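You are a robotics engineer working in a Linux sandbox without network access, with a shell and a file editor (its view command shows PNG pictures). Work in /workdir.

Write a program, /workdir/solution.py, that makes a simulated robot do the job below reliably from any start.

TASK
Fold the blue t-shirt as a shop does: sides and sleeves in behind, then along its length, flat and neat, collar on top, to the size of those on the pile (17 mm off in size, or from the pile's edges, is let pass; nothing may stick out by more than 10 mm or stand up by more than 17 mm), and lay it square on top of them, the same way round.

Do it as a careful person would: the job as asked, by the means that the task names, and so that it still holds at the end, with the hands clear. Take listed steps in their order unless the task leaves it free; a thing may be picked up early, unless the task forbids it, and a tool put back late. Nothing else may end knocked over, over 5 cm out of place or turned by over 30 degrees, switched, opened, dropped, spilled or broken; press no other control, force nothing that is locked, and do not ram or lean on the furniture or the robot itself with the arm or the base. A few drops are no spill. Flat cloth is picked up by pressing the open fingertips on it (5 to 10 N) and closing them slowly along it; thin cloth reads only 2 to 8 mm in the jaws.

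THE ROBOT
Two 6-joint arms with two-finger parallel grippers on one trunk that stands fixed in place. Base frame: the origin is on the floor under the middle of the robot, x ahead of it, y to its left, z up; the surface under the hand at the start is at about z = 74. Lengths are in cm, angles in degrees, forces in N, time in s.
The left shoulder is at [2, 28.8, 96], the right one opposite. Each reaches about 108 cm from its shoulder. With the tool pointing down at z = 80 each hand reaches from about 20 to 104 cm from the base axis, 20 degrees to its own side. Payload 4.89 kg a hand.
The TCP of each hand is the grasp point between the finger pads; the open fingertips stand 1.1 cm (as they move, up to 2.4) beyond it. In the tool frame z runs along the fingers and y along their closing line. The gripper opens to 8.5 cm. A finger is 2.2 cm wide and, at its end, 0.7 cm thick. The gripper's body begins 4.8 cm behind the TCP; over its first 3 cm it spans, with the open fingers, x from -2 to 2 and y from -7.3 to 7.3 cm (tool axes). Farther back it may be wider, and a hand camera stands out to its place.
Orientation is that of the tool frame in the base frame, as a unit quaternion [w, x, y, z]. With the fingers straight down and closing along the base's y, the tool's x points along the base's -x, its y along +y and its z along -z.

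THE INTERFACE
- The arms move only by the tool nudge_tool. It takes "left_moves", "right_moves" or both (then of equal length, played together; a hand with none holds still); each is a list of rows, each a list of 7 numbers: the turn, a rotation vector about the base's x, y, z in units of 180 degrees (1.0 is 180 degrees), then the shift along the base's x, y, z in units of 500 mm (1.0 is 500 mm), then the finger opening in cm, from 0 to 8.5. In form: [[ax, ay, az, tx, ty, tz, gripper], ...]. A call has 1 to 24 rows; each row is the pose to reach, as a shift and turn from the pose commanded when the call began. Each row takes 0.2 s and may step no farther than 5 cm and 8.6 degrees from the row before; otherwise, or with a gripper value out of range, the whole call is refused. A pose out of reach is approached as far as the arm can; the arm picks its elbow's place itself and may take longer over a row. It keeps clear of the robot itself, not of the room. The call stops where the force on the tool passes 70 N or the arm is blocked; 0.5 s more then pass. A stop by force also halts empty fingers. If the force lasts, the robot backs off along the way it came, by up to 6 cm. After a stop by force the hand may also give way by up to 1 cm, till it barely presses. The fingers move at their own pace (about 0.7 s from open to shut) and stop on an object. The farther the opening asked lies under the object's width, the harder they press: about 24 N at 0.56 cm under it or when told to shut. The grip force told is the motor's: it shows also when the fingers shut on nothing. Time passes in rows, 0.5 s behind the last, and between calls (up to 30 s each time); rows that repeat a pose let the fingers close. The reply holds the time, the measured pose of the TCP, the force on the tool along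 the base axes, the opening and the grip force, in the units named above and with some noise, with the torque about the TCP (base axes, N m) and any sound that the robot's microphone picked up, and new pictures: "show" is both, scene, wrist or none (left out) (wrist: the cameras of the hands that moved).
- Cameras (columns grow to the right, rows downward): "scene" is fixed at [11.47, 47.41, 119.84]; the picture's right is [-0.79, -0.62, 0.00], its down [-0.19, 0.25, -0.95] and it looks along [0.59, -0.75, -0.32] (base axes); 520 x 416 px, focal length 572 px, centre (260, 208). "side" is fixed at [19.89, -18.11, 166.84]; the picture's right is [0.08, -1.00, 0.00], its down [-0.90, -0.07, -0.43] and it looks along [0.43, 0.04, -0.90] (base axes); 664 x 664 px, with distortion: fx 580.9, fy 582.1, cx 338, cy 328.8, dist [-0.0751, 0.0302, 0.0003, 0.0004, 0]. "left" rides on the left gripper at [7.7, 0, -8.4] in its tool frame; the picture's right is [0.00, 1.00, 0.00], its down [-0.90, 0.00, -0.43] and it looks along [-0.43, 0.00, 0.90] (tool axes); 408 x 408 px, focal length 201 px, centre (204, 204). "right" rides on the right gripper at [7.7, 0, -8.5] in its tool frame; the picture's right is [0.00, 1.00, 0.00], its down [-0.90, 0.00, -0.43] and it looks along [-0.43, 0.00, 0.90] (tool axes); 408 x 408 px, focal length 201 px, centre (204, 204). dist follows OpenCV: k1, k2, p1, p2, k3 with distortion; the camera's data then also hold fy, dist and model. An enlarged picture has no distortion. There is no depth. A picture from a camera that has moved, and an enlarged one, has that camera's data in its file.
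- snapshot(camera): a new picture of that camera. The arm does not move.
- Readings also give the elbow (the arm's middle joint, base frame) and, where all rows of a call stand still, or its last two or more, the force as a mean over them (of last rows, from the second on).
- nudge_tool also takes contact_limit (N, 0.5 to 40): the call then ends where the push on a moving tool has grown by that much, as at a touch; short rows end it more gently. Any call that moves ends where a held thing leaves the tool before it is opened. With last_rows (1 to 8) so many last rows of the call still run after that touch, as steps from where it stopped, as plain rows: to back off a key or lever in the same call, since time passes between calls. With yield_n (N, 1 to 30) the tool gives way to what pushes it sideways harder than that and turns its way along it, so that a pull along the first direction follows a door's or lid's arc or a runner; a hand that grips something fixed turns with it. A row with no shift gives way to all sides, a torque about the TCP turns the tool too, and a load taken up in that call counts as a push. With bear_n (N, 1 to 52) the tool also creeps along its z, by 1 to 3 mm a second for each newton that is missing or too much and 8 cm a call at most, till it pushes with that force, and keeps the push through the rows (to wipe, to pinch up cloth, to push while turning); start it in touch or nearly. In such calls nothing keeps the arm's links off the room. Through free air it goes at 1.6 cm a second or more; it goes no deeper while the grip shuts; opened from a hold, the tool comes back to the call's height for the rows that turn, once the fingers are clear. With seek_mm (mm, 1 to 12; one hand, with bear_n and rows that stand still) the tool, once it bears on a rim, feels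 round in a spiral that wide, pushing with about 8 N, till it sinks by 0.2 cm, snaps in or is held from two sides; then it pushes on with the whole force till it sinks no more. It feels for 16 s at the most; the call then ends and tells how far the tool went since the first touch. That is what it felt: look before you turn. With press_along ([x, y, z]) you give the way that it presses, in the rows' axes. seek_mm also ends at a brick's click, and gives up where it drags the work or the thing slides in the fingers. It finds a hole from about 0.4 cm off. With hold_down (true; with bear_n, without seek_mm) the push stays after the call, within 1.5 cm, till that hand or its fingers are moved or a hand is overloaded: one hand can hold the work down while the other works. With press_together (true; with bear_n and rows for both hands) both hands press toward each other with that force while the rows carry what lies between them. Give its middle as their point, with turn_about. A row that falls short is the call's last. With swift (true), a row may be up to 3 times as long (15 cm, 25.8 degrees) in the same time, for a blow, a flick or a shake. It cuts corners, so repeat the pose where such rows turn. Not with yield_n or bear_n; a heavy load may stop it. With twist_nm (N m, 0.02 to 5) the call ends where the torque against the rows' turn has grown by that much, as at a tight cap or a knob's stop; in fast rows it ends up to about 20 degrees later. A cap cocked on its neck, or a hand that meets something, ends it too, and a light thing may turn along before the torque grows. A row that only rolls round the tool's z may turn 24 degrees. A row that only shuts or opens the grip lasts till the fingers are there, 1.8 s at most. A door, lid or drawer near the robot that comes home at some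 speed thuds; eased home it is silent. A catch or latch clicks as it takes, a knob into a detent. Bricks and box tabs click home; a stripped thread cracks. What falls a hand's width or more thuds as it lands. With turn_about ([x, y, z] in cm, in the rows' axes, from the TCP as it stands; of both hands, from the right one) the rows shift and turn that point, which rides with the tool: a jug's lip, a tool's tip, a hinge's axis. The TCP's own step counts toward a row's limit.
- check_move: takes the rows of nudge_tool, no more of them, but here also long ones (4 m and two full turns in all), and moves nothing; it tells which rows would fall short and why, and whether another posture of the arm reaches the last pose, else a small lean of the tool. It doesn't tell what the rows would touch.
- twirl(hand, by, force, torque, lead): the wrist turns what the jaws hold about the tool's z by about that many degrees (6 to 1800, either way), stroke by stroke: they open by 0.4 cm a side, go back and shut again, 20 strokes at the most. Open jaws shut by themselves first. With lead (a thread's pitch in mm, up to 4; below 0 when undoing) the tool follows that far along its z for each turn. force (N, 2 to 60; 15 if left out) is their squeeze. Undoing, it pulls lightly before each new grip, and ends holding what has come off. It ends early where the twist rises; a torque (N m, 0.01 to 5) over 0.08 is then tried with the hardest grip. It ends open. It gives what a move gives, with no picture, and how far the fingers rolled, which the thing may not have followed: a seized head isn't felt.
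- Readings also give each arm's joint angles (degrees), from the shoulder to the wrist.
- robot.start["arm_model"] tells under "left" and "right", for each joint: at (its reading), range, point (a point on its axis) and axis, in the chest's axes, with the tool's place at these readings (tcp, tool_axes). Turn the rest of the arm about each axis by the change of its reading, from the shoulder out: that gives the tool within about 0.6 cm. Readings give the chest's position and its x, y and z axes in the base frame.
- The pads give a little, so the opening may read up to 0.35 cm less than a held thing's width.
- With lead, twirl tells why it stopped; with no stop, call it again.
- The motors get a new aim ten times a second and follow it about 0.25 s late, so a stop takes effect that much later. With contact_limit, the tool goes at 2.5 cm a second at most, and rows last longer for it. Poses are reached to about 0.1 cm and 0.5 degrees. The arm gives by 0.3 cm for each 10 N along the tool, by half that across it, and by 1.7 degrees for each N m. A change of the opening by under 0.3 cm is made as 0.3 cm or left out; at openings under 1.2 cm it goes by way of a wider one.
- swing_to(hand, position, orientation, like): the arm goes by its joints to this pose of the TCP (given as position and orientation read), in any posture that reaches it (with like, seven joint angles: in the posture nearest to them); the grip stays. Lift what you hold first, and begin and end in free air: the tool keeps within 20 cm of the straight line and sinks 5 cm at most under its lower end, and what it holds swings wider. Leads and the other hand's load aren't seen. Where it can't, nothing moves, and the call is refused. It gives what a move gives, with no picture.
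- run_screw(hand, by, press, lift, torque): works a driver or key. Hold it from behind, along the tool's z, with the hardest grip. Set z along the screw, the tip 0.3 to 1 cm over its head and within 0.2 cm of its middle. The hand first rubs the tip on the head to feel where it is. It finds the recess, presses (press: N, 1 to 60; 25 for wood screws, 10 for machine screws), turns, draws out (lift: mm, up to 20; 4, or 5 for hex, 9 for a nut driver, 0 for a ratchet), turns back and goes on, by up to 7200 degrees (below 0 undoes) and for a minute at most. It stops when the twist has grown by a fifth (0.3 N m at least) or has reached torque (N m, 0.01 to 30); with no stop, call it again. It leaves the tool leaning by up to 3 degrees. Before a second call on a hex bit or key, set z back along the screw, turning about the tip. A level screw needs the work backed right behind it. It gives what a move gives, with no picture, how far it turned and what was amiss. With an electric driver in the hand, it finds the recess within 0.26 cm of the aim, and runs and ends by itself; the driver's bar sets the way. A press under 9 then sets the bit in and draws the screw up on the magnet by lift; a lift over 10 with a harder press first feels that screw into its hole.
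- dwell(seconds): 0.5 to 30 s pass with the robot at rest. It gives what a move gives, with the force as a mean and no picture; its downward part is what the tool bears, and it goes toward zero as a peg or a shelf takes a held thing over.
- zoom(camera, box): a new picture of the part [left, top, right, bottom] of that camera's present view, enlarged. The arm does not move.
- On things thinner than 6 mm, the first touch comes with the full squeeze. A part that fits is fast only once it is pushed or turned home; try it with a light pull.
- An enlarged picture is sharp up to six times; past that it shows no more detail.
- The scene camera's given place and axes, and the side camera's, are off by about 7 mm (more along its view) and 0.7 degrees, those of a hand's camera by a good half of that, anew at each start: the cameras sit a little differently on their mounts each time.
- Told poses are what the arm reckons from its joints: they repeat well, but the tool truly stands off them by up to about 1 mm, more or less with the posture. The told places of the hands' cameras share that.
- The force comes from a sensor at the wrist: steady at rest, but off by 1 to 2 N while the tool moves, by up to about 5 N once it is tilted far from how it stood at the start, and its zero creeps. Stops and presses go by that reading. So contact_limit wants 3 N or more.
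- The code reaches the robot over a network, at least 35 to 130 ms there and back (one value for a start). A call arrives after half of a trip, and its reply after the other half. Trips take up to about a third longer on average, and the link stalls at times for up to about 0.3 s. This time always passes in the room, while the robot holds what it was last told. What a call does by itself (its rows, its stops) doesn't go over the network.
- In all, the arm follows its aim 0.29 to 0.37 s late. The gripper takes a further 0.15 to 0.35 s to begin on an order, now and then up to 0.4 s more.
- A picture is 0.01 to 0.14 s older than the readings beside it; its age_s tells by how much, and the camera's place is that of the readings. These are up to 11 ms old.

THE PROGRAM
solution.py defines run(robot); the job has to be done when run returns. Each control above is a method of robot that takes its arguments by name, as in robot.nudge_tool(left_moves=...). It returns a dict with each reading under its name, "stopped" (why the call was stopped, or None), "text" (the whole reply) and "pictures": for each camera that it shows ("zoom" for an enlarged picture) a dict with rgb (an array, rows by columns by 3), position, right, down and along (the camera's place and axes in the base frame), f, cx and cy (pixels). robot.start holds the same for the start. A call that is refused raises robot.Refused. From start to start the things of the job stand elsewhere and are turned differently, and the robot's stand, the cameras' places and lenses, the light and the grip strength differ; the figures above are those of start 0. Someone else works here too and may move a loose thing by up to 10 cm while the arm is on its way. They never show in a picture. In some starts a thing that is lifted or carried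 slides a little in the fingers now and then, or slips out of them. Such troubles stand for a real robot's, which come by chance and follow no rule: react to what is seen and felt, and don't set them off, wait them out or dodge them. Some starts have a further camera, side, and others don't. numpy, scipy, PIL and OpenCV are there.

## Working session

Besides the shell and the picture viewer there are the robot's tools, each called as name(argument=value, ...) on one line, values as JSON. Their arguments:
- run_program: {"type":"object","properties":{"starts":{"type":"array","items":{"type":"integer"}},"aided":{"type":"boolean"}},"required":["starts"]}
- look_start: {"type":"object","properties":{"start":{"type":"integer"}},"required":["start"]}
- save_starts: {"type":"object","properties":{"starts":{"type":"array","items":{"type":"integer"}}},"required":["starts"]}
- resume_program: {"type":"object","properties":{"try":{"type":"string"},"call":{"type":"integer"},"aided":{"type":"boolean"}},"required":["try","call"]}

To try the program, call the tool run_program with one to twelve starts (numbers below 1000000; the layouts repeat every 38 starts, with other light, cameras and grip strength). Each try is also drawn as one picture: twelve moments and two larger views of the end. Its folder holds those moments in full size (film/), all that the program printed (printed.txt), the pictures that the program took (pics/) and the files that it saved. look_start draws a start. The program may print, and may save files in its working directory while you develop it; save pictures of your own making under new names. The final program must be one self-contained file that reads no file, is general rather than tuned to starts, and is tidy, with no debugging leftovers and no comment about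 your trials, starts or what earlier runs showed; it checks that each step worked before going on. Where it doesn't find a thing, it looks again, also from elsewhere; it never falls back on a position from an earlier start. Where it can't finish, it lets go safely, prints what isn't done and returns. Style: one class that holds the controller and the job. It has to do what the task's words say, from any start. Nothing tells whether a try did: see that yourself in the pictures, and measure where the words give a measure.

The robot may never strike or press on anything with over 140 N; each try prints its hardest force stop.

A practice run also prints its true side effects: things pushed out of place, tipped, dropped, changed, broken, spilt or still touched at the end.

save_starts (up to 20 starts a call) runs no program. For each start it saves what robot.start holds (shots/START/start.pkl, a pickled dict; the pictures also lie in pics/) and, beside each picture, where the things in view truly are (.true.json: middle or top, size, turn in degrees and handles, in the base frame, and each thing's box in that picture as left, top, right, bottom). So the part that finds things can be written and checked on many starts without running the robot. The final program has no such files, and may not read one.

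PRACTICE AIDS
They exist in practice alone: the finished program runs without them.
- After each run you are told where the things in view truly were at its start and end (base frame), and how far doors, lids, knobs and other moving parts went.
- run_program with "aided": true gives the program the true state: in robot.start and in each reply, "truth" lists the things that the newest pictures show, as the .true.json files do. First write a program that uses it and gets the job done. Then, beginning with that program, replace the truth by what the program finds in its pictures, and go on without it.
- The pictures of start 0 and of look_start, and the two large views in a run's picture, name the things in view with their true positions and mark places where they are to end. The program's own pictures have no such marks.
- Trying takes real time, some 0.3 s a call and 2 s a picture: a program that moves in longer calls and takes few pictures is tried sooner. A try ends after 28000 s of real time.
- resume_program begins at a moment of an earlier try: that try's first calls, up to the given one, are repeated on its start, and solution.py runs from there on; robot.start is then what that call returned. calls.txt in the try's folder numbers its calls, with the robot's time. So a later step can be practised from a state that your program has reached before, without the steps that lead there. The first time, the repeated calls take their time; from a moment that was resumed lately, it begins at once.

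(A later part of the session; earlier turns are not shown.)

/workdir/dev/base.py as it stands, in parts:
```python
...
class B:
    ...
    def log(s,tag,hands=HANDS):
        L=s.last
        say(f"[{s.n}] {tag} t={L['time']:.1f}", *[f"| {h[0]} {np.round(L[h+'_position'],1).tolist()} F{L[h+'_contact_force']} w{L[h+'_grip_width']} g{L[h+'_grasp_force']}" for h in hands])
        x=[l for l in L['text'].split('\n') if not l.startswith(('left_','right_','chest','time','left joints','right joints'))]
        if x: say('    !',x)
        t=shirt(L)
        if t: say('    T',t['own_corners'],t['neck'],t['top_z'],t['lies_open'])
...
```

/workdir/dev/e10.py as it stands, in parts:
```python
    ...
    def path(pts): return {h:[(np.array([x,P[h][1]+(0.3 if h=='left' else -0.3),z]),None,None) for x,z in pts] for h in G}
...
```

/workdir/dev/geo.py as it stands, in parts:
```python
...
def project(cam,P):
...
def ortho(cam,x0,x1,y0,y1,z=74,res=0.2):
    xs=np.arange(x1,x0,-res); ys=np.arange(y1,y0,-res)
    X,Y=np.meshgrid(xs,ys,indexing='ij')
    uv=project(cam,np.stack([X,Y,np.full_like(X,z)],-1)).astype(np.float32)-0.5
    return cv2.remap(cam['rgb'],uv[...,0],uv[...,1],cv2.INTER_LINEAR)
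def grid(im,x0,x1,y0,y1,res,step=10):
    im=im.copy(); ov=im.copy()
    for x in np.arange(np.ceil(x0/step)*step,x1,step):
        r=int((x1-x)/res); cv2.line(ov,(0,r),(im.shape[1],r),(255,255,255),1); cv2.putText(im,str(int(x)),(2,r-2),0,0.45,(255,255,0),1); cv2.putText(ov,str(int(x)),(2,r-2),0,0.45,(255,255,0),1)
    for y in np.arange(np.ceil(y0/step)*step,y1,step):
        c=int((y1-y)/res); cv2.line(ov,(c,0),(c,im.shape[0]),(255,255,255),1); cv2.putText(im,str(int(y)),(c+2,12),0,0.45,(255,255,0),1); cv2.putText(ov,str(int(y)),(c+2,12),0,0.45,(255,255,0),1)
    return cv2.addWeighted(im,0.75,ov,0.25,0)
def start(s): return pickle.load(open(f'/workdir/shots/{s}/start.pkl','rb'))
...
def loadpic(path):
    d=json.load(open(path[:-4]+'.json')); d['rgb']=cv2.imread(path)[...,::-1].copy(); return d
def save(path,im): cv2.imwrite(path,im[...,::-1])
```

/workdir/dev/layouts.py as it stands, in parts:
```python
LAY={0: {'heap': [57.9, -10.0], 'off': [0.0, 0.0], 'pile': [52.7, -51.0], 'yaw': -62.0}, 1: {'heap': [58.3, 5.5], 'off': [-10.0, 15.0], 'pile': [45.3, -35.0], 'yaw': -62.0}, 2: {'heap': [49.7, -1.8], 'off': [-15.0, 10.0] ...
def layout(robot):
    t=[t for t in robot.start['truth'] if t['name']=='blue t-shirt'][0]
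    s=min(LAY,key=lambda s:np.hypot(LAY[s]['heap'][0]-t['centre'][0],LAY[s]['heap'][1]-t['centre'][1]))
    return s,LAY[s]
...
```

View /workdir/out/a.png

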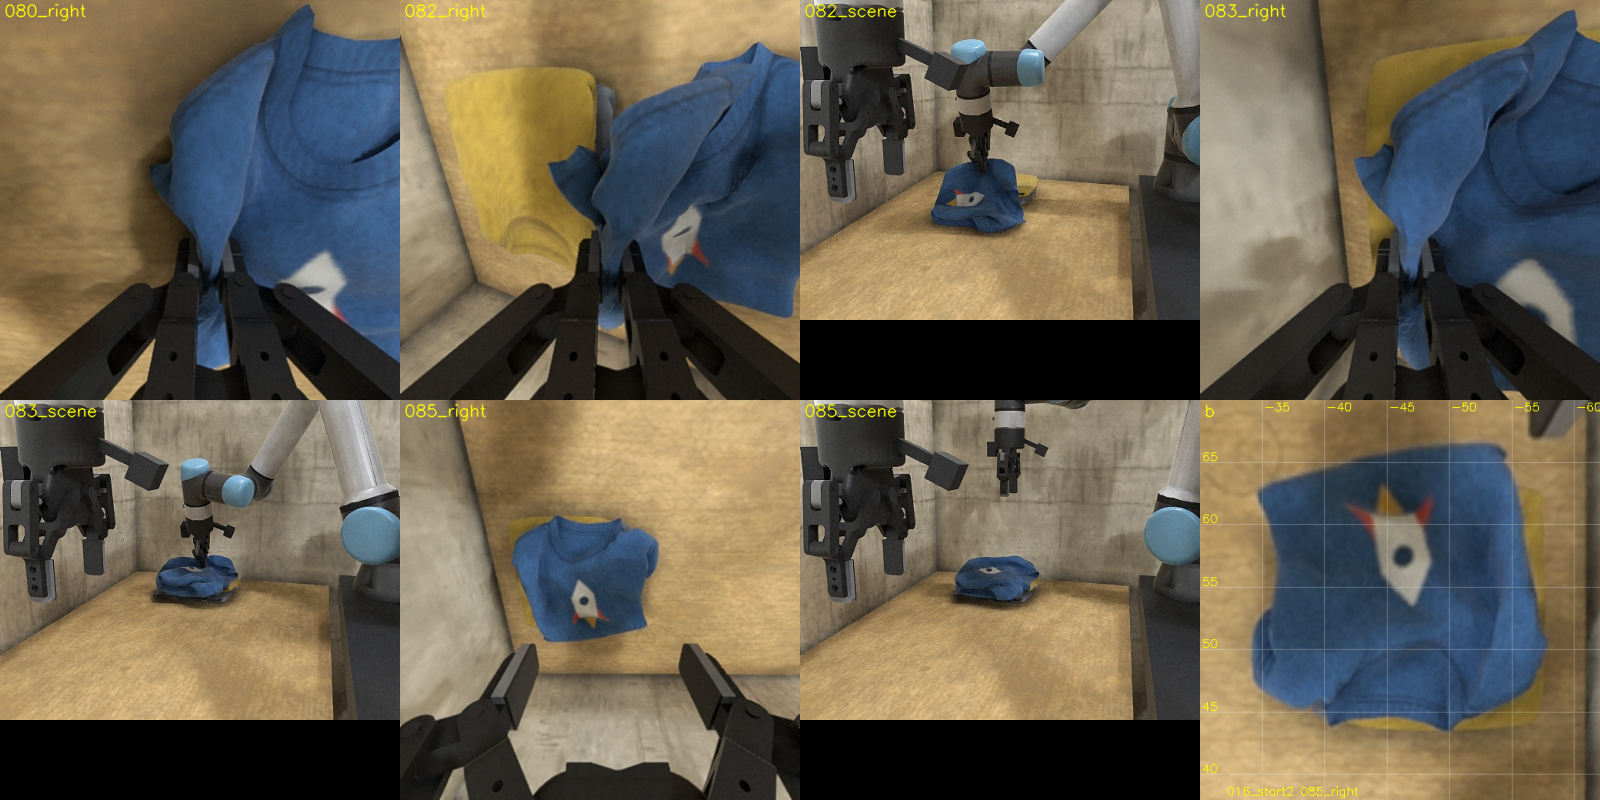

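```bash
cd /workdir; cat > dev/t3.py <<'E'
import sys; sys.path.insert(0,'dev')
from geo import *
from layouts import LAY
rows=[]
for s in range(38):
    st=start(s); L=LAY[s]; ox,oy=L['off']; out=[]
    for cam in ('left','right'):
        c=st['pictures'][cam]
        def col(P):
            uv=project(c,np.array([P]))[0]
            if not(8<uv[0]<400 and 8<uv[1]<235): return None
            p=c['rgb'][int(uv[1])-4:int(uv[1])+5,int(uv[0])-4:int(uv[0])+5].reshape(-1,3).astype(float).mean(0); return p
        def f(p): return '     -        ' if p is None else f'{p[0]:3.0f} {p[1]/p[0]:.2f} {p[2]/p[0]:.2f} '
        mid=(np.array(L['heap'])+L['pile'])/2
        w=col([40+ox,mid[1]+3,74]);
        if w is None: w=col([L['heap'][0],18+oy,74])
        out.append('w '+f(w)+'y '+f(col([*L['pile'],78.2]))+'b '+f(col([*L['heap'],77])))
    print(s,np.round(st['left_position']).astype(int),np.round(st['right_position']).astype(int),*out)
E
python dev/t3.py | head -38
```

```text
0 [ 54  14 109] [ 58 -47 101] w 175 0.87 0.58 y      -        b  57 1.58 2.26  w 166 0.87 0.60 y 131 0.84 0.35 b      -        
1 [ 55  23 106] [ 59 -24 107] w 190 0.86 0.62 y      -        b  60 1.59 2.38  w      -        y 160 0.83 0.35 b  73 1.48 2.08 
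2 [ 54  14 102] [ 69 -28 105] w 215 0.87 0.62 y      -        b  78 1.58 2.32  w      -        y 137 0.81 0.32 b  64 1.52 2.18 
3 [ 64  37 100] [ 57 -26 109] w 238 0.84 0.55 y      -        b      -         w      -        y 135 0.85 0.31 b  59 1.56 2.12 
4 [ 61  17 109] [ 61 -27 103] w 176 0.82 0.51 y      -        b  66 1.50 2.04  w      -        y 136 0.79 0.29 b  76 1.41 1.88 
5 [ 72  32 101] [ 66 -28 103] w 177 0.82 0.54 y      -        b  51 1.49 2.10  w      -        y 161 0.86 0.36 b      -        
6 [ 47  -2 111] [ 49 -52 100] w 168 0.81 0.53 y      -        b  51 1.51 2.15  w      -        y 167 0.80 0.33 b      -        
7 [ 59  35 101] [ 53 -19 102] w 182 0.81 0.54 y      -        b  61 1.45 2.08  w 201 0.80 0.52 y 161 0.77 0.29 b  86 1.37 1.86 
8 [ 60  24 107] [ 51 -23 110] w 169 0.84 0.56 y      -        b  58 1.53 2.18  w 145 0.78 0.50 y 138 0.76 0.29 b  58 1.38 1.92 
9 [ 55  12 105] [ 64 -33 104] w 124 0.76 0.43 y      -        b      -         w 154 0.79 0.50 y 139 0.79 0.30 b  60 1.43 1.95 
10 [ 54  14 108] [ 68 -43 105] w 160 0.81 0.52 y      -        b  57 1.49 2.10  w      -        y 152 0.77 0.29 b  82 1.38 1.84 
11 [ 54  16 109] [ 53 -39 109] w 228 0.83 0.57 y      -        b  76 1.47 2.07  w      -        y 142 0.73 0.26 b  77 1.33 1.79 
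12 [ 52  21 103] [ 65 -25 103] w 187 0.84 0.58 y      -        b  60 1.49 2.14  w      -        y 157 0.87 0.37 b  88 1.58 2.31 
13 [ 53  19 110] [ 68 -33 107] w 145 0.76 0.44 y      -        b  58 1.43 1.86  w      -        y  72 0.74 0.20 b      -        
14 [ 54  14 107] [ 58 -45 104] w 193 0.79 0.50 y      -        b  67 1.40 1.85  w 189 0.83 0.55 y 151 0.80 0.31 b  71 1.46 2.01 
15 [ 60  29 110] [ 69 -32 102] w 185 0.84 0.56 y      -        b  54 1.46 2.02  w      -        y      -        b      -        
16 [ 61  26 110] [ 70 -27 100] w 244 0.82 0.56 y      -        b      -         w      -        y 149 0.76 0.27 b      -        
17 [ 63  18 102] [ 64 -25 106] w 190 0.83 0.55 y      -        b  66 1.52 2.13  w      -        y 152 0.80 0.32 b  71 1.42 1.94 
18 [ 54  15 102] [ 53 -18 108] w 142 0.79 0.51 y      -        b      -         w 130 0.77 0.48 y 156 0.78 0.30 b      -        
19 [ 71  34 100] [ 54 -14 103] w 206 0.85 0.57 y      -        b      -         w 174 0.81 0.52 y 144 0.79 0.30 b  61 1.46 2.02 
20 [ 54  14 110] [ 52 -20 105] w 156 0.85 0.56 y      -        b  41 1.56 2.17  w      -        y 146 0.81 0.30 b  52 1.51 2.05 
21 [ 56  -1 104] [ 46 -55 110] w 166 0.82 0.55 y      -        b  51 1.44 2.04  w 163 0.82 0.53 y 163 0.82 0.33 b  53 1.49 2.08 
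22 [ 52  22 108] [ 69 -24 100] w 185 0.80 0.52 y      -        b  63 1.44 1.96  w      -        y 162 0.78 0.32 b  83 1.35 1.89 
23 [ 56  26 106] [ 63 -19 105] w 215 0.80 0.54 y      -        b      -         w 160 0.80 0.50 y 163 0.79 0.31 b  70 1.43 1.95 
24 [ 64  33 110] [ 53 -19 109] w 221 0.82 0.57 y      -        b  70 1.43 2.02  w 178 0.84 0.55 y 156 0.81 0.33 b  84 1.48 2.11 
25 [ 57  28 100] [ 54 -14 100] w 211 0.84 0.57 y      -        b  64 1.45 2.02  w      -        y 169 0.80 0.31 b  92 1.43 1.93 
26 [ 53  18 109] [ 51 -23 104] w 127 0.77 0.48 y      -        b  64 1.41 1.95  w 126 0.79 0.49 y      -        b      -        
27 [ 53  17 110] [ 53 -34 108] w 250 0.83 0.56 y      -        b  60 1.44 1.98  w 149 0.74 0.44 y 189 0.76 0.29 b  62 1.35 1.79 
28 [ 64  20 108] [ 64 -31 110] w 207 0.85 0.58 y      -        b  61 1.48 2.08  w 160 0.80 0.51 y 156 0.79 0.31 b  74 1.44 2.01 
29 [ 52  20 109] [ 55 -27 109] w 236 0.84 0.59 y      -        b  74 1.43 1.96  w 254 0.83 0.55 y 206 0.79 0.31 b  93 1.42 1.94 
30 [ 55  11 101] [ 57 -35 107] w 186 0.94 0.69 y      -        b  59 1.67 2.47  w      -        y 179 0.78 0.30 b  91 1.37 1.86 
31 [ 54  16 105] [ 57 -26 102] w 212 0.82 0.54 y      -        b  71 1.40 1.84  w 178 0.83 0.51 y 158 0.81 0.31 b  77 1.45 1.94 
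32 [ 61   2 100] [ 42 -43 108] w 180 0.83 0.55 y      -        b  55 1.50 2.09  w 122 0.77 0.44 y 114 0.75 0.24 b  40 1.44 1.90 
33 [ 67  21 101] [ 63 -35 110] w 195 0.89 0.62 y      -        b  68 1.63 2.33  w      -        y 221 0.86 0.37 b  90 1.52 2.11 
34 [ 51  23 107] [ 64 -26 107] w 217 0.84 0.56 y      -        b  73 1.53 2.19  w      -        y 152 0.80 0.30 b  87 1.44 1.96 
35 [ 51  23 108] [ 66 -28 105] w 193 0.85 0.58 y      -        b  54 1.50 2.10  w      -        y 158 0.79 0.31 b  74 1.44 2.01 
36 [ 55  23 109] [ 67 -29 108] w 162 0.88 0.65 y      -        b  50 1.59 2.47  w      -        y 133 0.78 0.31 b  73 1.45 2.09 
37 [ 55  30 104] [ 53 -18 107] w      -        y      -        b      -         w 166 0.75 0.45 y 172 0.76 0.29 b      -        
```

```bash
cd /workdir; python - <<'E'
import sys; sys.path.insert(0,'dev')
from geo import *
st=start(0); m=st['arm_model']
print(type(m['left'])); print(json.dumps(m['right'],default=str)[:1800]); print([k for k in st]); print(st['chest position'] if 'chest position' in st else '')
E
```

```text
<class 'dict'>
{"at": [-19.99, 4.42, 0.0, 104.66, 109.16, 89.96, -19.98], "range": [[-170.0, 170.0], [-95.0, 112.0], [0.0, 0.0], [2.0, 164.0], [-66.0, 273.0], [-170.0, 170.0], [-175.0, 175.0]], "point": [[6.0, -42.0, 0.0], [10.72, -29.03, 0.0], [10.72, -29.03, 0.0], [9.32, -42.46, 42.37], [44.13, -55.13, 29.56], [48.47, -43.19, 29.56], [57.89, -46.61, 19.57]], "axis": [[0.0, 0.0, 1.0], [0.3419, 0.9397, 0.0], [0.0, 0.0, 0.0], [0.3419, 0.9397, 0.0], [-0.3419, -0.9397, 0.0], [-0.9397, 0.3419, -0.0014], [0.0016, 0.0002, -1.0]], "slides": [false, false, false, false, false, false, false], "tcp": [57.91, -46.61, 5.37], "tool_axes": [[-1.0, 0.0003, -0.0016], [0.0003, 1.0, 0.0002], [0.0016, 0.0002, -1.0]]}
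['stopped', 'text', 'time', 'left_position', 'left_orientation', 'left_contact_force', 'left_moment', 'left_grip_width', 'left_grasp_force', 'left_joint angles', 'left_elbow', 'right_position', 'right_orientation', 'right_contact_force', 'right_moment', 'right_grip_width', 'right_grasp_force', 'right_joint angles', 'right_elbow', 'chest position', 'chest axes', 'pictures', 'arm_model']
[-0.01, -0.01, 95.99]
```

```bash
mkdir -p /workdir/src; cd /workdir; cat > src/10_head.py <<'E'
"""Spread the blue t-shirt, fold it as a shop does and lay it on the pile.

Lengths are in cm and angles in degrees, in the base frame.  A hand's state is
the place of its shut fingertips, its yaw, its lean and its opening.
"""
import math

import cv2
import numpy as np
from scipy.spatial import cKDTree
from scipy.spatial.transform import Rotation

HANDS = ("left", "right")
OUTWARD = {"left": 1, "right": -1}
FINGERS_DOWN = Rotation.from_quat([0, 1, 0, 0])

# The arm.
FINGERTIP = 2.45        # shut fingertips beyond the TCP
HAND_LENGTH = 24.2      # wrist centre to TCP
WRIST_LINK = 10.0       # end of the forearm to the wrist centre
WRIST_OFFSET = 13.4     # wrist centre beside the plane of the arm
ARM_LENGTH = 80.9       # shoulder to the end of the forearm, elbow all but straight
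ROW_TURN = 8.0
OPEN = 8.5
CLOTH_IN_JAWS = 0.1     # shut jaws that read more than this hold cloth

# Half the outline of the flat body, from the middle of the hem to the neck:
# (distance from the hem, distance from the middle line).
BODY = np.array([(0, 0), (0, 15.2), (25.7, 15.2), (37, 15), (40.5, 9.5), (43.5, 4.5), (42.7, 0)])


def heading(degrees):
    return np.array([math.cos(math.radians(degrees)), math.sin(math.radians(degrees))])


def bearing(vector):
    return math.degrees(math.atan2(vector[1], vector[0]))


def wrap(degrees):
    return (degrees + 180) % 360 - 180


def unit(vector):
    return np.asarray(vector, float) / np.linalg.norm(vector)


def axes(degrees):
    """Rows: the direction with this bearing and the direction to its left."""
    return np.array([heading(degrees), heading(degrees + 90)])


def along_line(corners, spacing):
    """Evenly spaced points on the line through these corners."""
    corners = np.asarray(corners, float)
    run = np.r_[0, np.cumsum(np.linalg.norm(np.diff(corners, axis=0), axis=1))]
    at = np.linspace(0, run[-1], int(run[-1] / spacing) + 2)
    return np.column_stack([np.interp(at, run, column) for column in corners.T])


def orientation(yaw, lean):
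    """Fingers down, turned by yaw, then pointed toward the lean vector by its length."""
    tilt = Rotation.from_rotvec([lean[1], -lean[0], 0], degrees=True)
    return tilt * Rotation.from_euler("z", yaw, degrees=True) * FINGERS_DOWN


def to_plane(picture, pixels, z):
    """Where the rays through these pixels meet the level z."""
    pixels = np.asarray(pixels, float) + 0.5
    rays = (np.outer(pixels[:, 0] - picture["cx"], picture["right"])
            + np.outer(pixels[:, 1] - picture["cy"], picture["down"])
            + picture["f"] * np.asarray(picture["along"]))
    eye = np.asarray(picture["position"], float)
    return eye[:2] + rays[:, :2] * ((z - eye[2]) / np.minimum(rays[:, 2:], -1.0))


def to_pixels(picture, points):
    """Where these points in space lie in the picture."""
    rays = np.asarray(points, float) - picture["position"]
    depth = np.maximum(rays @ picture["along"], 1e-3)
    return np.stack([picture["cx"] + picture["f"] * (rays @ picture["right"]) / depth,
                     picture["cy"] + picture["f"] * (rays @ picture["down"]) / depth], -1) - 0.5


def area(outline):
    return cv2.contourArea(outline.astype(np.float32))


def centroid(outline):
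    moments = cv2.moments(outline.astype(np.float32))
    return np.array([moments["m10"], moments["m01"]]) / moments["m00"]


def depth_inside(outline, point):
    return cv2.pointPolygonTest(outline.astype(np.float32), (float(point[0]), float(point[1])), True)


E
cat > src/20_control.py <<'E'
class ShirtFolder:
    def __init__(self, robot):
        self.robot = robot
        self.reading = robot.start
        self.table = 74.0
        chest = np.array(robot.start["chest position"])
        self.shoulder = {h: chest + robot.start["arm_model"][h]["point"][0] for h in HANDS}
        self.state = {h: self.measured(h, robot.start[h + "_grip_width"]) for h in HANDS}

    # ------------------------------------------------------------ controller

    def tool(self, hand):
        """The measured place and orientation of the TCP."""
        w, x, y, z = self.reading[hand + "_orientation"]
        return np.array(self.reading[hand + "_position"], float), Rotation.from_quat([x, y, z, w])

    def measured(self, hand, opening):
        """The hand's state as read: x, y, z, yaw, lean x, lean y, opening."""
        place, turn = self.tool(hand)
        fingers = turn.apply([0, 0, 1])
        lean = math.degrees(math.acos(min(1.0, -fingers[2]))) * heading(bearing(fingers))
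        yaw = (orientation(0, lean).inv() * turn).as_rotvec(degrees=True)[2]
        arm = bearing(place - self.shoulder[hand])
        return np.r_[place + FINGERTIP * fingers, arm + wrap(-yaw - arm), lean, min(opening, OPEN)]

    def forearm_end(self, hand, tip, lean):
        """Where the forearm ends, seen from the shoulder, for this fingertip place and lean."""
        fingers = orientation(0, lean).apply([0, 0, 1])
        wrist = tip - (FINGERTIP + HAND_LENGTH) * fingers - self.shoulder[hand]
        aside = math.asin(min(1.0, WRIST_OFFSET / np.linalg.norm(wrist[:2])))
        normal = np.r_[heading(bearing(wrist) + OUTWARD[hand] * math.degrees(aside) + 90), 0]
        return wrist + OUTWARD[hand] * WRIST_OFFSET * normal - WRIST_LINK * unit(np.cross(fingers, normal))

    def lean_to_reach(self, hand, tip, lean):
        """The lean, pointed outward as much more as the arm needs; None if nothing will do."""
        outward = unit((tip - self.shoulder[hand])[:2])
        for share in np.linspace(0, 1, 69):
            tried = (1 - share) * np.asarray(lean) + share * 68 * outward
            if np.linalg.norm(self.forearm_end(hand, tip, tried)) < ARM_LENGTH:
                return tried
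        return None

    def pose(self, hand, state):
        lean = self.lean_to_reach(hand, state[:3], state[4:6])
        if lean is None:
            raise RuntimeError(f"a place is out of the {hand} arm's reach")
        turn = orientation(state[3], lean)
        return state[:3] - FINGERTIP * turn.apply([0, 0, 1]), turn

    def plan(self, paths, step):
        """Rows (place, turn, opening) for each hand, through its waypoints in step with the other."""
        states = {h: self.state[h] for h in paths}
        last = {h: self.tool(h) for h in paths}
        rows = {h: [] for h in paths}
        for index in range(max(map(len, paths.values()))):
            goals = {h: self.changed(states[h], **path[min(index, len(path) - 1)]) for h, path in paths.items()}
            count = max(math.ceil(max(np.linalg.norm((goals[h] - states[h])[:3]) / step,
                                      np.linalg.norm((goals[h] - states[h])[3:6]) / ROW_TURN, 0.5)) for h in paths)
            for share in np.arange(1, count + 1) / count:
                poses = {h: self.pose(h, states[h] + share * (goals[h] - states[h])) for h in paths}
                shifts = {h: poses[h][0] - last[h][0] for h in paths}
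                turns = {h: (poses[h][1] * last[h][1].inv()).as_rotvec(degrees=True) for h in paths}
                parts = max(math.ceil(max(np.linalg.norm(shifts[h]) / 4.9, np.linalg.norm(turns[h]) / 8.5, 0.5))
                            for h in paths)
                for h in paths:
                    rows[h] += [(last[h][0] + part * shifts[h],
                                 Rotation.from_rotvec(part * turns[h], degrees=True) * last[h][1], goals[h][6])
                                for part in np.arange(1, parts + 1) / parts]
                last = poses
            states = goals
        return rows, states

    @staticmethod
    def changed(state, xy=None, z=None, by=None, yaw=None, lean=None, opening=None):
        state = state.copy()
        for part, value in ((slice(0, 2), xy), (2, z), (3, yaw), (slice(4, 6), lean), (6, opening)):
            if value is not None:
                state[part] = value
        if by is not None:
            state[:len(by)] += by
        return state

    def move(self, paths, step=4.5, **options):
        """Take the hands through their waypoints; tell whether they arrived."""
        rows, goals = self.plan(paths, step)
        total = len(next(iter(rows.values())))
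        calls = math.ceil(total / 24)
        for call in range(calls):
            part = slice(call * total // calls, (call + 1) * total // calls)
            self.send({h: rows[h][part] for h in rows}, **options)
            if self.reading["stopped"] or any(
                    np.linalg.norm(self.tool(h)[0] - rows[h][part][-1][0]) > 1.5 for h in rows):
                self.state.update({h: self.measured(h, rows[h][part][-1][2]) for h in rows})
                return False
        self.state.update(goals)
        return True

    def send(self, rows, **options):
        for hand, poses in rows.items():
            place, turn = self.tool(hand)
            options[hand + "_moves"] = [
                [*((q * turn.inv()).as_rotvec() / np.pi).tolist(), *((p - place) / 50).tolist(), float(opening)]
                for p, q, opening in poses]
        self.reading = self.robot.nudge_tool(**options)

    def holds(self, hand):
        return self.state[hand][6] == 0 and self.reading[hand + "_grip_width"] > CLOTH_IN_JAWS

E
python - <<'E'
import sys,pickle,numpy as np
exec(open('/workdir/src/10_head.py').read()+open('/workdir/src/20_control.py').read())
class R: start=pickle.load(open('/workdir/shots/0/start.pkl','rb'))
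f=ShirtFolder(R); print(f.state)
for h in HANDS:
    print(f.forearm_end(h,f.state[h][:3],f.state[h][4:6])+f.shoulder[h]-[0,0,96], R.start['arm_model'][h]['point'][4])
# round trip
for yaw,lean in ((40,(20,-30)),(-120,(0,10))):
    q=orientation(yaw,lean).as_quat(); f.reading=dict(R.start); f.reading['left_orientation']=[q[3],*q[:3]]; print(f.measured('left',3).round(1))
print(f.lean_to_reach('left',np.array([80.,-30,100]),(0,0)), f.lean_to_reach('left',np.array([80.,-30,100]),(30,0)))
E
```

```text
{'left': array([ 54.38      ,  13.58      , 106.76      ,   0.11459152,
         0.        ,   0.        ,   8.5       ]), 'right': array([ 5.79249000e+01, -4.66000000e+01,  9.89200049e+01,  7.10542736e-15,
        1.14591521e-01,  0.00000000e+00,  8.50000000e+00])}
[48.62542599 29.27856293 37.41      ] [48.44, 28.6, 37.42]
[ 43.89733894 -55.78039613  29.5511535 ] [44.13, -55.13, 29.56]
[ 55.2  12.4 107.2  40.   20.  -30.    3. ]
[  54.4   14.   106.8 -120.     0.    10.     3. ]
[ 25.80557163 -25.10124445] [ 36.33983416 -16.03690618]
```

```bash
cd /workdir; cat > dev/hooks.py <<'E'


import time
LOG = open("log.txt", "w")
def say(*a): print(*a, file=LOG, flush=True)
def true_shirt(rep):
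    L = [t for t in rep.get("truth") or [] if t["name"] == "blue t-shirt"]
    return L[0] if L else None
class Spy:
    def __init__(s, robot):
        s.r = robot; s.start = robot.start; s.Refused = robot.Refused; s.n = 0
    def __getattr__(s, name):
        import sys
        def call(**kw):
            rep = getattr(s.r, name)(**kw); s.n += 1
            f = sys._getframe(1); names = []
            while f and f.f_code.co_name != "run":
                if f.f_code.co_name not in ("send", "move"): names.append(f.f_code.co_name)
                f = f.f_back
            line = f"[{s.n}] {name[:4]} {'<'.join(names[:2])} t={rep.get('time', 0):.0f}"
            for h in HANDS:
                if h + "_moves" in kw and name == "nudge_tool":
                    line += f" |{h[0]} {np.round(rep[h + '_position'], 1).tolist()} F{np.linalg.norm(rep[h + '_contact_force']):.0f} w{rep[h + '_grip_width']} g{rep[h + '_grasp_force']:.0f}"
            say(line)
            x = [l for l in rep["text"].split("\n") if l and not l.startswith(("left_", "right_", "chest", "time", "left joints", "right joints"))]
            if x and name == "nudge_tool": say("    !", x)
            t = true_shirt(rep)
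            if t and name != "nudge_tool": say("    T", t["own_corners"], t["neck"], t["top_z"], t["lies_open"])
            return rep
        return call
E
cat > dev/x1.py <<'E'
def run(robot):
    f=ShirtFolder(Spy(robot)); s,L=layout(robot); hx,hy=L['heap']; px,py=L['pile']
    f.move({'left':[dict(z=112)],'right':[dict(z=112)]})
    f.move({'left':[dict(xy=(hx,hy+10),z=114,yaw=-90)],'right':[dict(xy=(px-2,py+8),z=108,yaw=0)]},show='wrist')
    f.move({'left':[dict(xy=(hx-6,hy+6),z=114,yaw=0)],'right':[dict(xy=(px-3,py+8),z=100,yaw=0)]},show='wrist')
E
cat src/10_head.py src/20_control.py dev/hooks.py dev/layouts.py dev/x1.py > solution.py
```

```text
(no output)
```

run_program(starts=[0,9,13,21,30,32], aided=true)

```text
start 0: the program ran to its end; ended at 8 s after 3 calls; force stops 0; side effects: none; picture: runs/017_start0/film.png
truly, at the start (base frame, cm): blue t-shirt middle [57.9, -10.0, 76.6], its own corners (two of the hem, then the upper outer ends) [[59.6, -10.8, 74.1], [56.6, -4.8, 74.1], [54.7, -1.1, 74.5], [64.0, -17.8, 74.1]], the middle of its top edge [58.6, 1.5, 74.1], 24% lying open; folded yellow t-shirt middle [52.7, -51.0, 77.1], turned -62.0 degrees; folded grey t-shirt middle [53.4, -50.6, 75.0], turned -64.0 degrees; worn drive wheel middle [45.5, 25.0, 74.8], turned -90.0 degrees; scrap tray middle [62.5, 29.0, 75.1], turned -94.0 degrees; new drive wheel middle [49.5, 32.0, 74.8], turned -90.0 degrees
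truly, at the end (base frame, cm): blue t-shirt middle [57.9, -10.0, 76.6], its own corners (two of the hem, then the upper outer ends) [[59.6, -10.8, 74.1], [56.6, -4.8, 74.1], [54.7, -1.1, 74.5], [64.0, -17.8, 74.1]], the middle of its top edge [58.6, 1.5, 74.1], 24% lying open; folded yellow t-shirt middle [52.7, -51.0, 77.1], turned -62.0 degrees; folded grey t-shirt middle [53.4, -50.6, 75.0], turned -64.0 degrees

start 9: the program ran to its end; ended at 8 s after 3 calls; force stops 0; side effects: none; picture: runs/017_start9/film.png
truly, at the start (base frame, cm): blue t-shirt middle [78.4, -12.8, 76.6], its own corners (two of the hem, then the upper outer ends) [[80.0, -13.8, 74.1], [77.8, -7.5, 74.1], [76.3, -3.5, 74.5], [83.5, -21.3, 74.1]], the middle of its top edge [80.5, -1.5, 74.1], 24% lying open; folded yellow t-shirt middle [74.0, -38.9, 77.1], turned -73.0 degrees; folded grey t-shirt middle [74.9, -37.8, 75.0], turned -75.0 degrees; worn drive wheel middle [60.5, 30.0, 74.8], turned -90.0 degrees; new drive wheel middle [64.5, 37.0, 74.8], turned -90.0 degrees; scrap tray middle [77.5, 34.0, 75.1], turned -94.0 degrees
truly, at the end (base frame, cm): blue t-shirt middle [78.4, -12.8, 76.6], its own corners (two of the hem, then the upper outer ends) [[80.0, -13.8, 74.1], [77.8, -7.5, 74.1], [76.3, -3.5, 74.5], [83.5, -21.3, 74.1]], the middle of its top edge [80.5, -1.5, 74.1], 24% lying open; folded yellow t-shirt middle [74.0, -38.9, 77.1], turned -73.0 degrees; folded grey t-shirt middle [74.9, -37.8, 75.0], turned -75.0 degrees

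start 13: the program ran to its end; ended at 7 s after 3 calls; force stops 0; side effects: none; picture: runs/017_start13/film.png
truly, at the start (base frame, cm): blue t-shirt middle [57.0, 1.3, 76.6], its own corners (two of the hem, then the upper outer ends) [[58.7, 0.6, 74.1], [55.5, 6.4, 74.1], [53.4, 10.1, 74.5], [63.4, -6.2, 74.1]], the middle of its top edge [57.3, 12.8, 74.1], 24% lying open; folded yellow t-shirt middle [67.6, -42.6, 77.1], turned -59.0 degrees; folded grey t-shirt middle [68.2, -42.1, 75.0], turned -62.0 degrees; worn drive wheel middle [45.5, 35.0, 74.8], turned -90.0 degrees; scrap tray middle [62.5, 39.0, 75.1], turned -94.0 degrees; new drive wheel middle [49.5, 42.0, 74.8], turned -90.0 degrees
truly, at the end (base frame, cm): blue t-shirt middle [57.0, 1.3, 76.6], its own corners (two of the hem, then the upper outer ends) [[58.7, 0.6, 74.1], [55.5, 6.4, 74.1], [53.4, 10.1, 74.5], [63.4, -6.2, 74.1]], the middle of its top edge [57.3, 12.8, 74.1], 24% lying open; folded yellow t-shirt middle [67.6, -42.6, 77.1], turned -59.0 degrees; folded grey t-shirt middle [68.2, -42.1, 75.0], turned -62.0 degrees

start 21: the program ran to its end; ended at 9 s after 3 calls; force stops 0; side effects: none; picture: runs/017_start21/film.png
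truly, at the start (base frame, cm): blue t-shirt middle [65.0, -35.5, 76.6], its own corners (two of the hem, then the upper outer ends) [[66.9, -35.5, 74.1], [61.6, -31.4, 74.1], [58.2, -28.8, 74.5], [73.8, -39.9, 74.1]], the middle of its top edge [60.7, -24.8, 74.1], 24% lying open; worn drive wheel middle [50.5, 0.0, 74.8], turned -90.0 degrees; new drive wheel middle [54.5, 7.0, 74.8], turned -90.0 degrees; scrap tray middle [67.5, 4.0, 75.1], turned -94.0 degrees; folded yellow t-shirt middle [58.1, -71.7, 77.1], turned -114.0 degrees; folded grey t-shirt middle [59.0, -71.3, 75.0], turned -117.0 degrees; extruder leaflet middle [87.9, 20.0, 87.3], turned -90.0 degrees
truly, at the end (base frame, cm): blue t-shirt middle [65.0, -35.5, 76.6], its own corners (two of the hem, then the upper outer ends) [[66.9, -35.5, 74.1], [61.6, -31.4, 74.1], [58.2, -28.8, 74.5], [73.8, -39.9, 74.1]], the middle of its top edge [60.7, -24.8, 74.1], 24% lying open; folded yellow t-shirt middle [58.1, -71.7, 77.1], turned -114.0 degrees; folded grey t-shirt middle [59.0, -71.3, 75.0], turned -117.0 degrees

start 30: the program ran to its end; ended at 8 s after 3 calls; force stops 0; side effects: none; picture: runs/017_start30/film.png
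truly, at the start (base frame, cm): blue t-shirt middle [57.7, -11.0, 76.6], its own corners (two of the hem, then the upper outer ends) [[59.5, -11.5, 74.1], [55.6, -6.1, 74.1], [53.0, -2.8, 74.5], [65.0, -17.6, 74.1]], the middle of its top edge [56.4, 0.4, 74.1], 24% lying open; folded yellow t-shirt middle [55.1, -45.8, 77.1], turned -121.0 degrees; folded grey t-shirt middle [55.9, -45.6, 75.0], turned -124.0 degrees; scrap tray middle [52.5, 34.0, 75.1], turned -94.0 degrees; worn drive wheel middle [35.5, 30.0, 74.8], turned -90.0 degrees; new drive wheel middle [39.5, 37.0, 74.8], turned -90.0 degrees
truly, at the end (base frame, cm): blue t-shirt middle [57.7, -11.0, 76.6], its own corners (two of the hem, then the upper outer ends) [[59.5, -11.5, 74.1], [55.6, -6.1, 74.1], [53.0, -2.8, 74.5], [65.0, -17.6, 74.1]], the middle of its top edge [56.4, 0.4, 74.1], 24% lying open; folded yellow t-shirt middle [55.1, -45.8, 77.1], turned -121.0 degrees; folded grey t-shirt middle [55.9, -45.6, 75.0], turned -124.0 degrees

start 32: the program ran to its end; ended at 8 s after 3 calls; force stops 0; side effects: none; picture: runs/017_start32/film.png
truly, at the start (base frame, cm): blue t-shirt middle [48.9, -23.3, 76.6], its own corners (two of the hem, then the upper outer ends) [[50.8, -23.7, 74.1], [46.6, -18.5, 74.1], [44.0, -15.2, 74.5], [56.5, -29.6, 74.1]], the middle of its top edge [47.3, -11.9, 74.1], 24% lying open; folded yellow t-shirt middle [46.4, -48.9, 77.1], turned -89.0 degrees; folded grey t-shirt middle [47.4, -48.5, 75.0], turned -92.0 degrees; scrap tray middle [47.5, 24.0, 75.1], turned -94.0 degrees; extruder leaflet middle [67.9, 40.0, 87.3], turned -90.0 degrees; worn drive wheel middle [30.5, 20.0, 74.8], turned -90.0 degrees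; new drive wheel middle [34.5, 27.0, 74.8], turned -90.0 degrees
truly, at the end (base frame, cm): blue t-shirt middle [48.9, -23.3, 76.6], its own corners (two of the hem, then the upper outer ends) [[50.8, -23.7, 74.1], [46.6, -18.5, 74.1], [44.0, -15.2, 74.5], [56.5, -29.6, 74.1]], the middle of its top edge [47.3, -11.9, 74.1], 24% lying open; folded yellow t-shirt middle [46.4, -48.9, 77.1], turned -89.0 degrees; folded grey t-shirt middle [47.4, -48.5, 75.0], turned -92.0 degrees
```

```bash
cd /workdir; cat runs/017_start{9,21}/log.txt; python - <<'E'
import sys; sys.path.insert(0,'dev')
from geo import *
from layouts import LAY
rows=[]
for s in (0,9,13,21,30,32):
    ox,oy=LAY[s]['off']; b=(20+ox,110+ox,-85+oy,45+oy)
    fs=sorted(glob.glob(f'runs/017_start{s}/pics/*left.png'))[1:]+sorted(glob.glob(f'runs/017_start{s}/pics/*right.png'))[1:2]
    rows.append(np.hstack([grid(ortho(loadpic(f),*b,z=74,res=0.33),*b,0.33,20)[:272,:393] for f in fs]))
save('out/a.png',np.vstack(rows))
E
```

```text
[1] nudg  t=1 |l [54.7, 12.0, 114.4] F2 w8.51 g0 |r [64.1, -33.5, 114.5] F0 w8.51 g0
[2] nudg  t=5 |l [78.0, -2.5, 116.5] F1 w8.51 g0 |r [72.0, -30.9, 110.4] F1 w8.51 g0
[3] nudg  t=8 |l [72.1, -6.6, 116.4] F2 w8.51 g0 |r [71.0, -30.9, 102.4] F1 w8.51 g0
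[1] nudg  t=1 |l [56.0, -0.8, 114.4] F1 w8.53 g0 |r [46.3, -54.5, 114.4] F0 w8.53 g0
[2] nudg  t=5 |l [64.5, -24.9, 116.4] F0 w8.53 g0 |r [56.1, -63.7, 110.4] F0 w8.53 g0
[3] nudg  t=8 |l [58.5, -28.9, 116.3] F0 w8.53 g0 |r [55.1, -63.8, 102.5] F1 w8.53 g0
```

View /workdir/out/a.png

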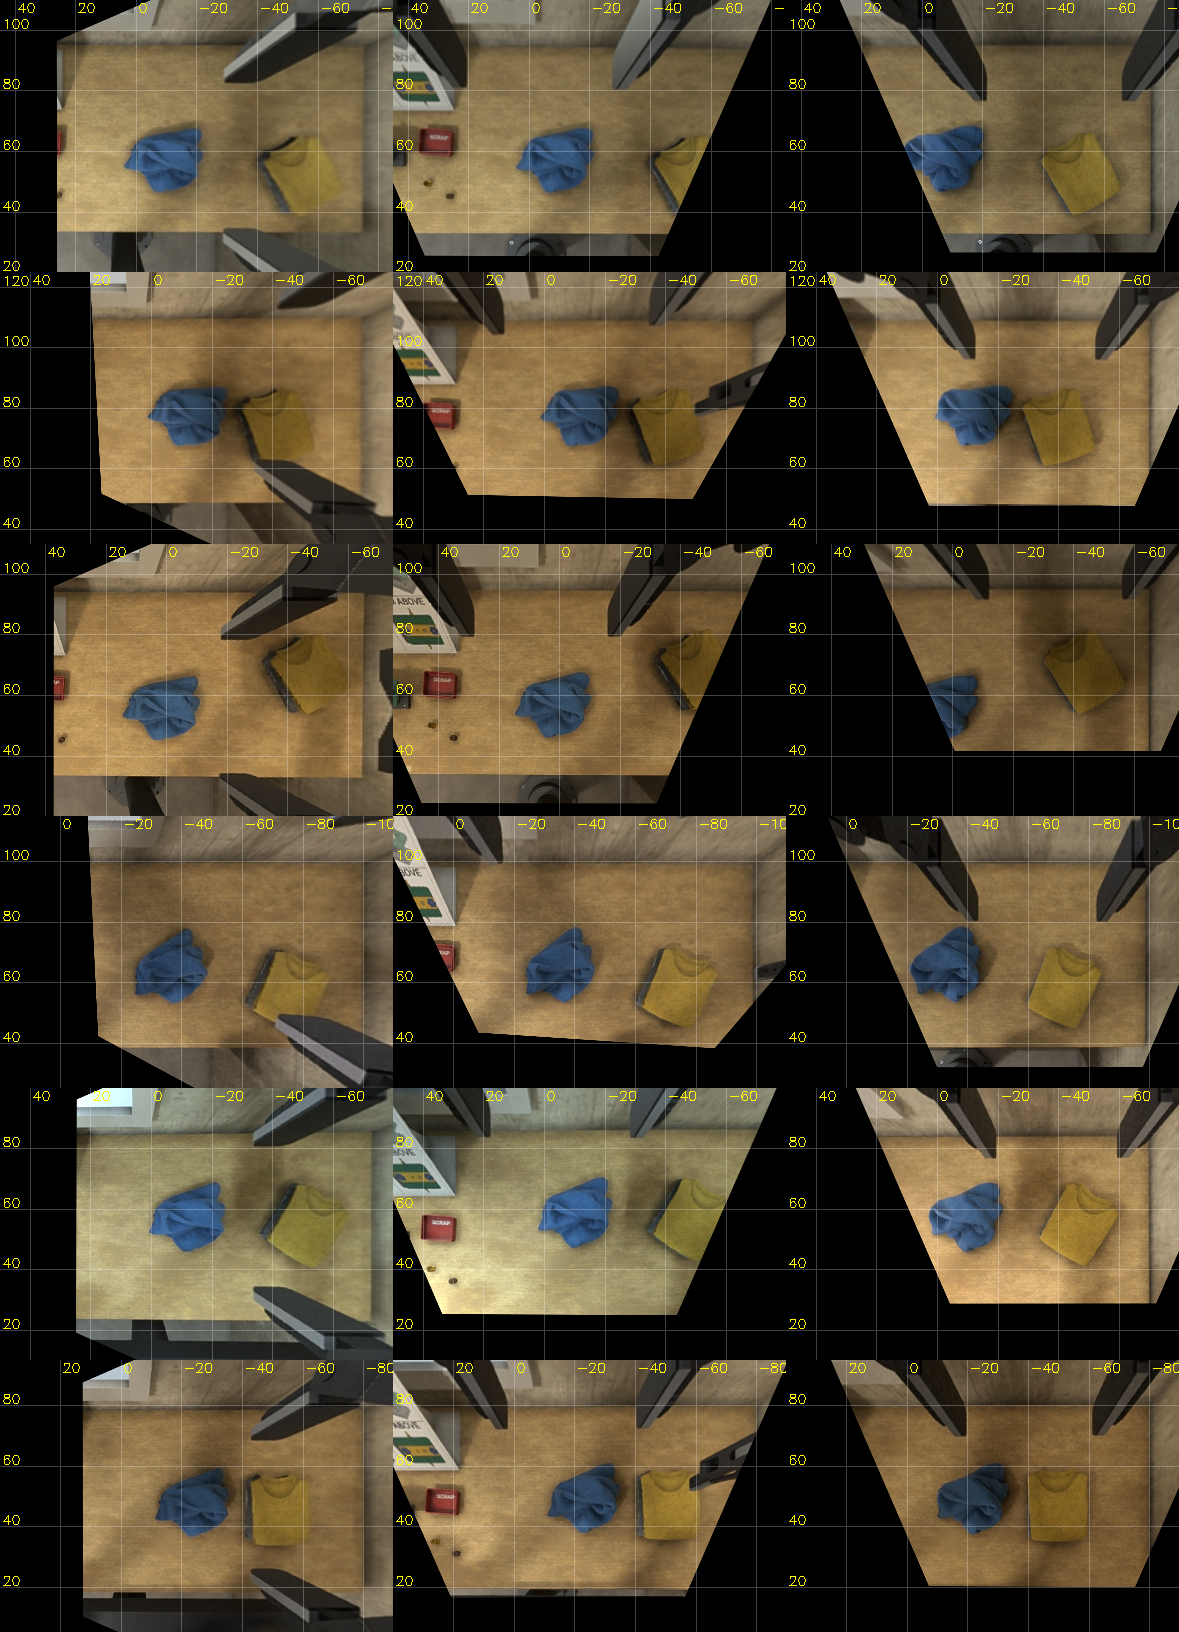

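```bash
cd /workdir; cat > src/30_eyes.py <<'E'
    # ------------------------------------------------------------------ eyes

    @staticmethod
    def colours(picture):
        return cv2.GaussianBlur(picture["rgb"].astype(np.float32), (0, 0), 0.8) + 2

    @staticmethod
    def blobs(mask):
        """Outlines, in pixels, of the sizeable patches of a mask."""
        mask = cv2.morphologyEx(mask.astype(np.uint8), cv2.MORPH_OPEN, np.ones((2, 2), np.uint8), anchor=(0, 0))
        outlines, _ = cv2.findContours(mask, cv2.RETR_EXTERNAL, cv2.CHAIN_APPROX_NONE)
        return [o[:, 0].astype(float) + 1 for o in outlines if cv2.contourArea(o) > 400]

    @staticmethod
    def in_full_view(pixels):
        """Is this outline clear of the picture's border and of the open fingers?"""
        across, down = np.abs(pixels[:, 0] - 204), pixels[:, 1]
        return across.max() < 200 and down.min() > 3 and down.max() < 320 and not np.any((across > 62) & (down > 224))

    def shirt_in(self, picture):
        """The pixel outline of the largest patch of blue cloth, or None."""
        red, green, blue = np.moveaxis(self.colours(picture), -1, 0)
        found = self.blobs((blue > 1.2 * red + 3) & (blue > 1.15 * green))
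        found = [o for o in found if 200 < area(to_plane(picture, o, self.table)) < 2500]
        return max(found, key=area, default=None)

    def shows_print(self, picture, pixels):
        """Does the print on the shirt's front show inside this outline?"""
        inside = cv2.fillPoly(np.zeros(picture["rgb"].shape[:2], np.uint8), [pixels.astype(np.int32)], 1)
        inside = cv2.erode(inside, np.ones((7, 7), np.uint8)) > 0
        red, green, blue = self.colours(picture)[inside].T
        return np.count_nonzero((red > 0.85 * blue) & (red > 2 * np.median(red)) & (blue > 0.8 * red)) > 12

    def top_view(self, picture, xs, ys):
        """Hue of the bench on a grid: log(blue / red) and log(green / red), NaN where unseen."""
        grid = np.stack(np.meshgrid(xs, ys, [self.table], indexing="ij"), -1)[:, :, 0]
        at = to_pixels(picture, grid).astype(np.float32)
        seen = cv2.remap(self.colours(picture), at[..., 0], at[..., 1], cv2.INTER_LINEAR, borderValue=(1, 1, 1))
        hue = np.log(seen[..., :0:-1] / seen[..., :1])
        across, down = np.abs(at[..., 0] - 204), at[..., 1]
        hue[(across > 202) | (down < 1) | (down > 320) | ((across > 62) & (down > 222))] = np.nan
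        return hue

    @staticmethod
    def end_of_wood(places, hue):
        """The first of these places at which the mean hue is no longer that of the wood before it."""
        seen = np.count_nonzero(np.isfinite(hue), axis=1) > 5
        level = np.nanmedian(hue[seen], axis=1)
        ended = np.flatnonzero(level > np.median(level[:8]) + 0.16)
        return places[seen][ended[0]] if len(ended) else None

    def bench_in(self, picture, heap):
        """The bench's front edge, its back wall and the nearest thing left of the heap."""
        middle = centroid(heap)
        xs, ys = middle[0] + np.arange(-55, 55, 0.5), middle[1] + np.arange(-12, 55, 0.5)
        hue = self.top_view(picture, xs, ys)
        hue[hue[..., 0] > 0.3] = np.nan
        strip = hue[:, ys < middle[1] + 12, 0]
        nearer, farther = xs < heap[:, 0].min(), xs > heap[:, 0].max()
        front = self.end_of_wood(xs[nearer][::-1], strip[nearer][::-1])
        back = self.end_of_wood(xs[farther], strip[farther])
        if front is None or back is None:
            return None
        beside = ys > heap[:, 1].max() + 2
        hue = hue[(xs > front + 2) & (xs < back - 6)][:, beside]
        foreign = (np.abs(hue - np.nanmedian(hue, axis=(0, 1))) > 0.3).any(axis=-1)
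        taken = (np.count_nonzero(foreign, axis=0) > 3) | np.isnan(hue[..., 0]).all(axis=0)
        return front, back, ys[beside][np.argmax(taken) if taken.any() else -1]

    def pile_in(self, picture):
        """The pixel outline of the pile's top shirt, which is of a much deeper yellow than the wood."""
        red, green, blue = np.moveaxis(self.colours(picture), -1, 0)
        warmth = cv2.medianBlur(np.log(red / blue), 3)
        warm = (warmth > 0.3) & (red > 45) & (green > 0.6 * red)
        if not warm.any():
            return None
        wood = np.percentile(warmth[warm], 40)
        found = []
        for excess in (0.3, 0.36, 0.24, 0.42):
            for pixels in self.blobs(warm & (warmth > wood + excess)):
                outline = to_plane(picture, pixels, self.table + 4)
                size = cv2.minAreaRect(outline.astype(np.float32))[1]
                if 12 < min(size) and max(size) < 32:
                    found.append((area(outline) / np.prod(size), pixels))
        fill, pixels = max(found, key=lambda f: f[0], default=(0, None))
        return pixels if fill > 0.8 else None

    @staticmethod
    def rectangle(outline):
        """Middle, bearing of the collar, length and width of a folded shirt with this outline."""
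        points = along_line(np.r_[outline, outline[:1]], 0.2)
        middle = centroid(outline)

        def extent(degrees):
            local = (points - middle) @ axes(degrees).T
            return np.percentile(local, [4, 96], axis=0)

        way = min(np.arange(0, 90, 0.5), key=lambda degrees: np.prod(np.diff(extent(degrees), axis=0)))
        way += 90 * np.argmax(np.diff(extent(way), axis=0))
        low, high = np.percentile((points - middle) @ axes(way).T, [1, 99], axis=0)
        middle = middle + (low + high) / 2 @ axes(way)
        half = (high - low) / 2
        filled = [sum(depth_inside(outline, middle + half * (end, side) @ axes(way)) for side in (1, -1))
                  for end in (1, -1)]
        return middle, wrap(way + 180 * np.argmin(filled)), *(2 * half)

E
cat > dev/t4.py <<'E'
import sys; sys.path.insert(0,'dev')
from geo import *
from layouts import LAY
import warnings; warnings.simplefilter('ignore')
exec(''.join(open(f).read() for f in sorted(glob.glob('src/[123]*.py'))))
class R: start=start(0)
f=ShirtFolder(R)
for s in (0,9,13,21,30,32):
    L=LAY[s]; ox,oy=L['off']
    p=loadpic(sorted(glob.glob(f'runs/017_start{s}/pics/*left.png'))[2]); o=to_plane(p,f.shirt_in(p),75)
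    b=f.bench_in(p,o); print(s,np.round(centroid(o)-L['heap'],1),area(o).__round__(),b and np.round(np.array(b)-[ox,ox,oy],1),end=' ')
    d=np.linalg.norm(o[:,None]-o[None],axis=-1); i,j=np.unravel_index(d.argmax(),d.shape); print(d.max().round(1),round(bearing(o[i]-o[j])%180),end=' ')
    for q in sorted(glob.glob(f'runs/017_start{s}/pics/*right.png'))[1:]:
        p=loadpic(q); px=f.pile_in(p)
        if px is None: print('none',end=' '); continue
        m,a,l,w=f.rectangle(to_plane(p,px,78)); print('|',np.round(m-L['pile'],1),round(a-L['yaw']-90,1),round(l,1),round(w,1),end=' ')
    print()
n=0
for s in range(40):
    L=LAY[s%38]; p=start(s)['pictures']['right']; px=f.pile_in(p)
    if px is not None and f.in_full_view(px):
        m,a,l,w=f.rectangle(to_plane(p,px,78)); print(s,np.round(m-L['pile'],1),round(a-L['yaw']-90,1),round(l,1),round(w,1),end=' ; ')
    else: print(s,'-' if px is None else 'cut',end=' ; ')
E
python dev/t4.py
```

```text
0 [-0.6  0.5] 332 [32.8 94.8 25. ] 26.4 116 | [-0.4 -0.6] 2.0 21.5 17.5 | [-0.4 -0.4] 1.5 21.8 17.8 
9 [-0.7  0.9] 296 None 25.1 109 | [-0.6 -0.2] 2.0 21.2 17.7 | [-0.8 -0.2] 2.5 20.9 17.5 
13 [-0.1  0. ] 309 [33.9 95.4 24.3] 25.7 116 | [-0.  -0.1] 2.0 22.1 17.6 | [-0.2 -0. ] 1.0 22.2 17.7 
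21 [-0.3  0.2] 329 None 26.3 141 | [-0.5  0.8] 0.5 20.3 16.8 | [-0.6  0.7] 2.0 20.5 16.7 
30 [0.9 0. ] 336 None 26.7 126 | [-0.7 -0.1] 2.0 20.8 17.6 | [-0.7  0.1] 1.5 20.7 17.5 
32 [-0.  -0.3] 305 [34.4 94.9 22.9] 25.5 126 | [-0.2 -0.2] 2.5 21.7 17.4 | [-0.4  0.1] -0.5 21.9 17.9 
0 [-0.4 -0.3] 2.0 21.8 17.7 ; 1 cut ; 2 cut ; 3 [-0.2 -0.4] 2.5 21.4 17.8 ; 4 cut ; 5 cut ; 6 cut ; 7 cut ; 8 [-0.4 -0.1] 180.5 21.1 18.5 ; 9 cut ; 10 [-0.6 -0.9] 0.5 21.0 17.9 ; 11 [ 0.1 -0.4] 1.5 21.1 17.3 ; 12 - ; 13 [ 0.2 -0.1] 2.0 22.7 17.8 ; 14 [-0.4  0. ] 3.5 20.9 17.2 ; 15 - ; 16 - ; 17 - ; 18 cut ; 19 cut ; 20 [-0.4  0. ] 1.5 21.1 17.2 ; 21 cut ; 22 - ; 23 cut ; 24 cut ; 25 cut ; 26 - ; 27 cut ; 28 cut ; 29 [0.1 0.3] 2.5 21.3 17.3 ; 30 [-0.6 -0.1] 1.5 20.8 17.1 ; 31 cut ; 32 [-0.4 -0.2] -177.5 21.7 17.4 ; 33 cut ; 34 [-0.4 -0.5] 1.5 21.3 17.6 ; 35 cut ; 36 - ; 37 - ; 38 [-0.3  0.5] 2.0 21.1 17.3 ; 39 [-0.1  0.5] 0.5 21.1 17.0 ; 
```

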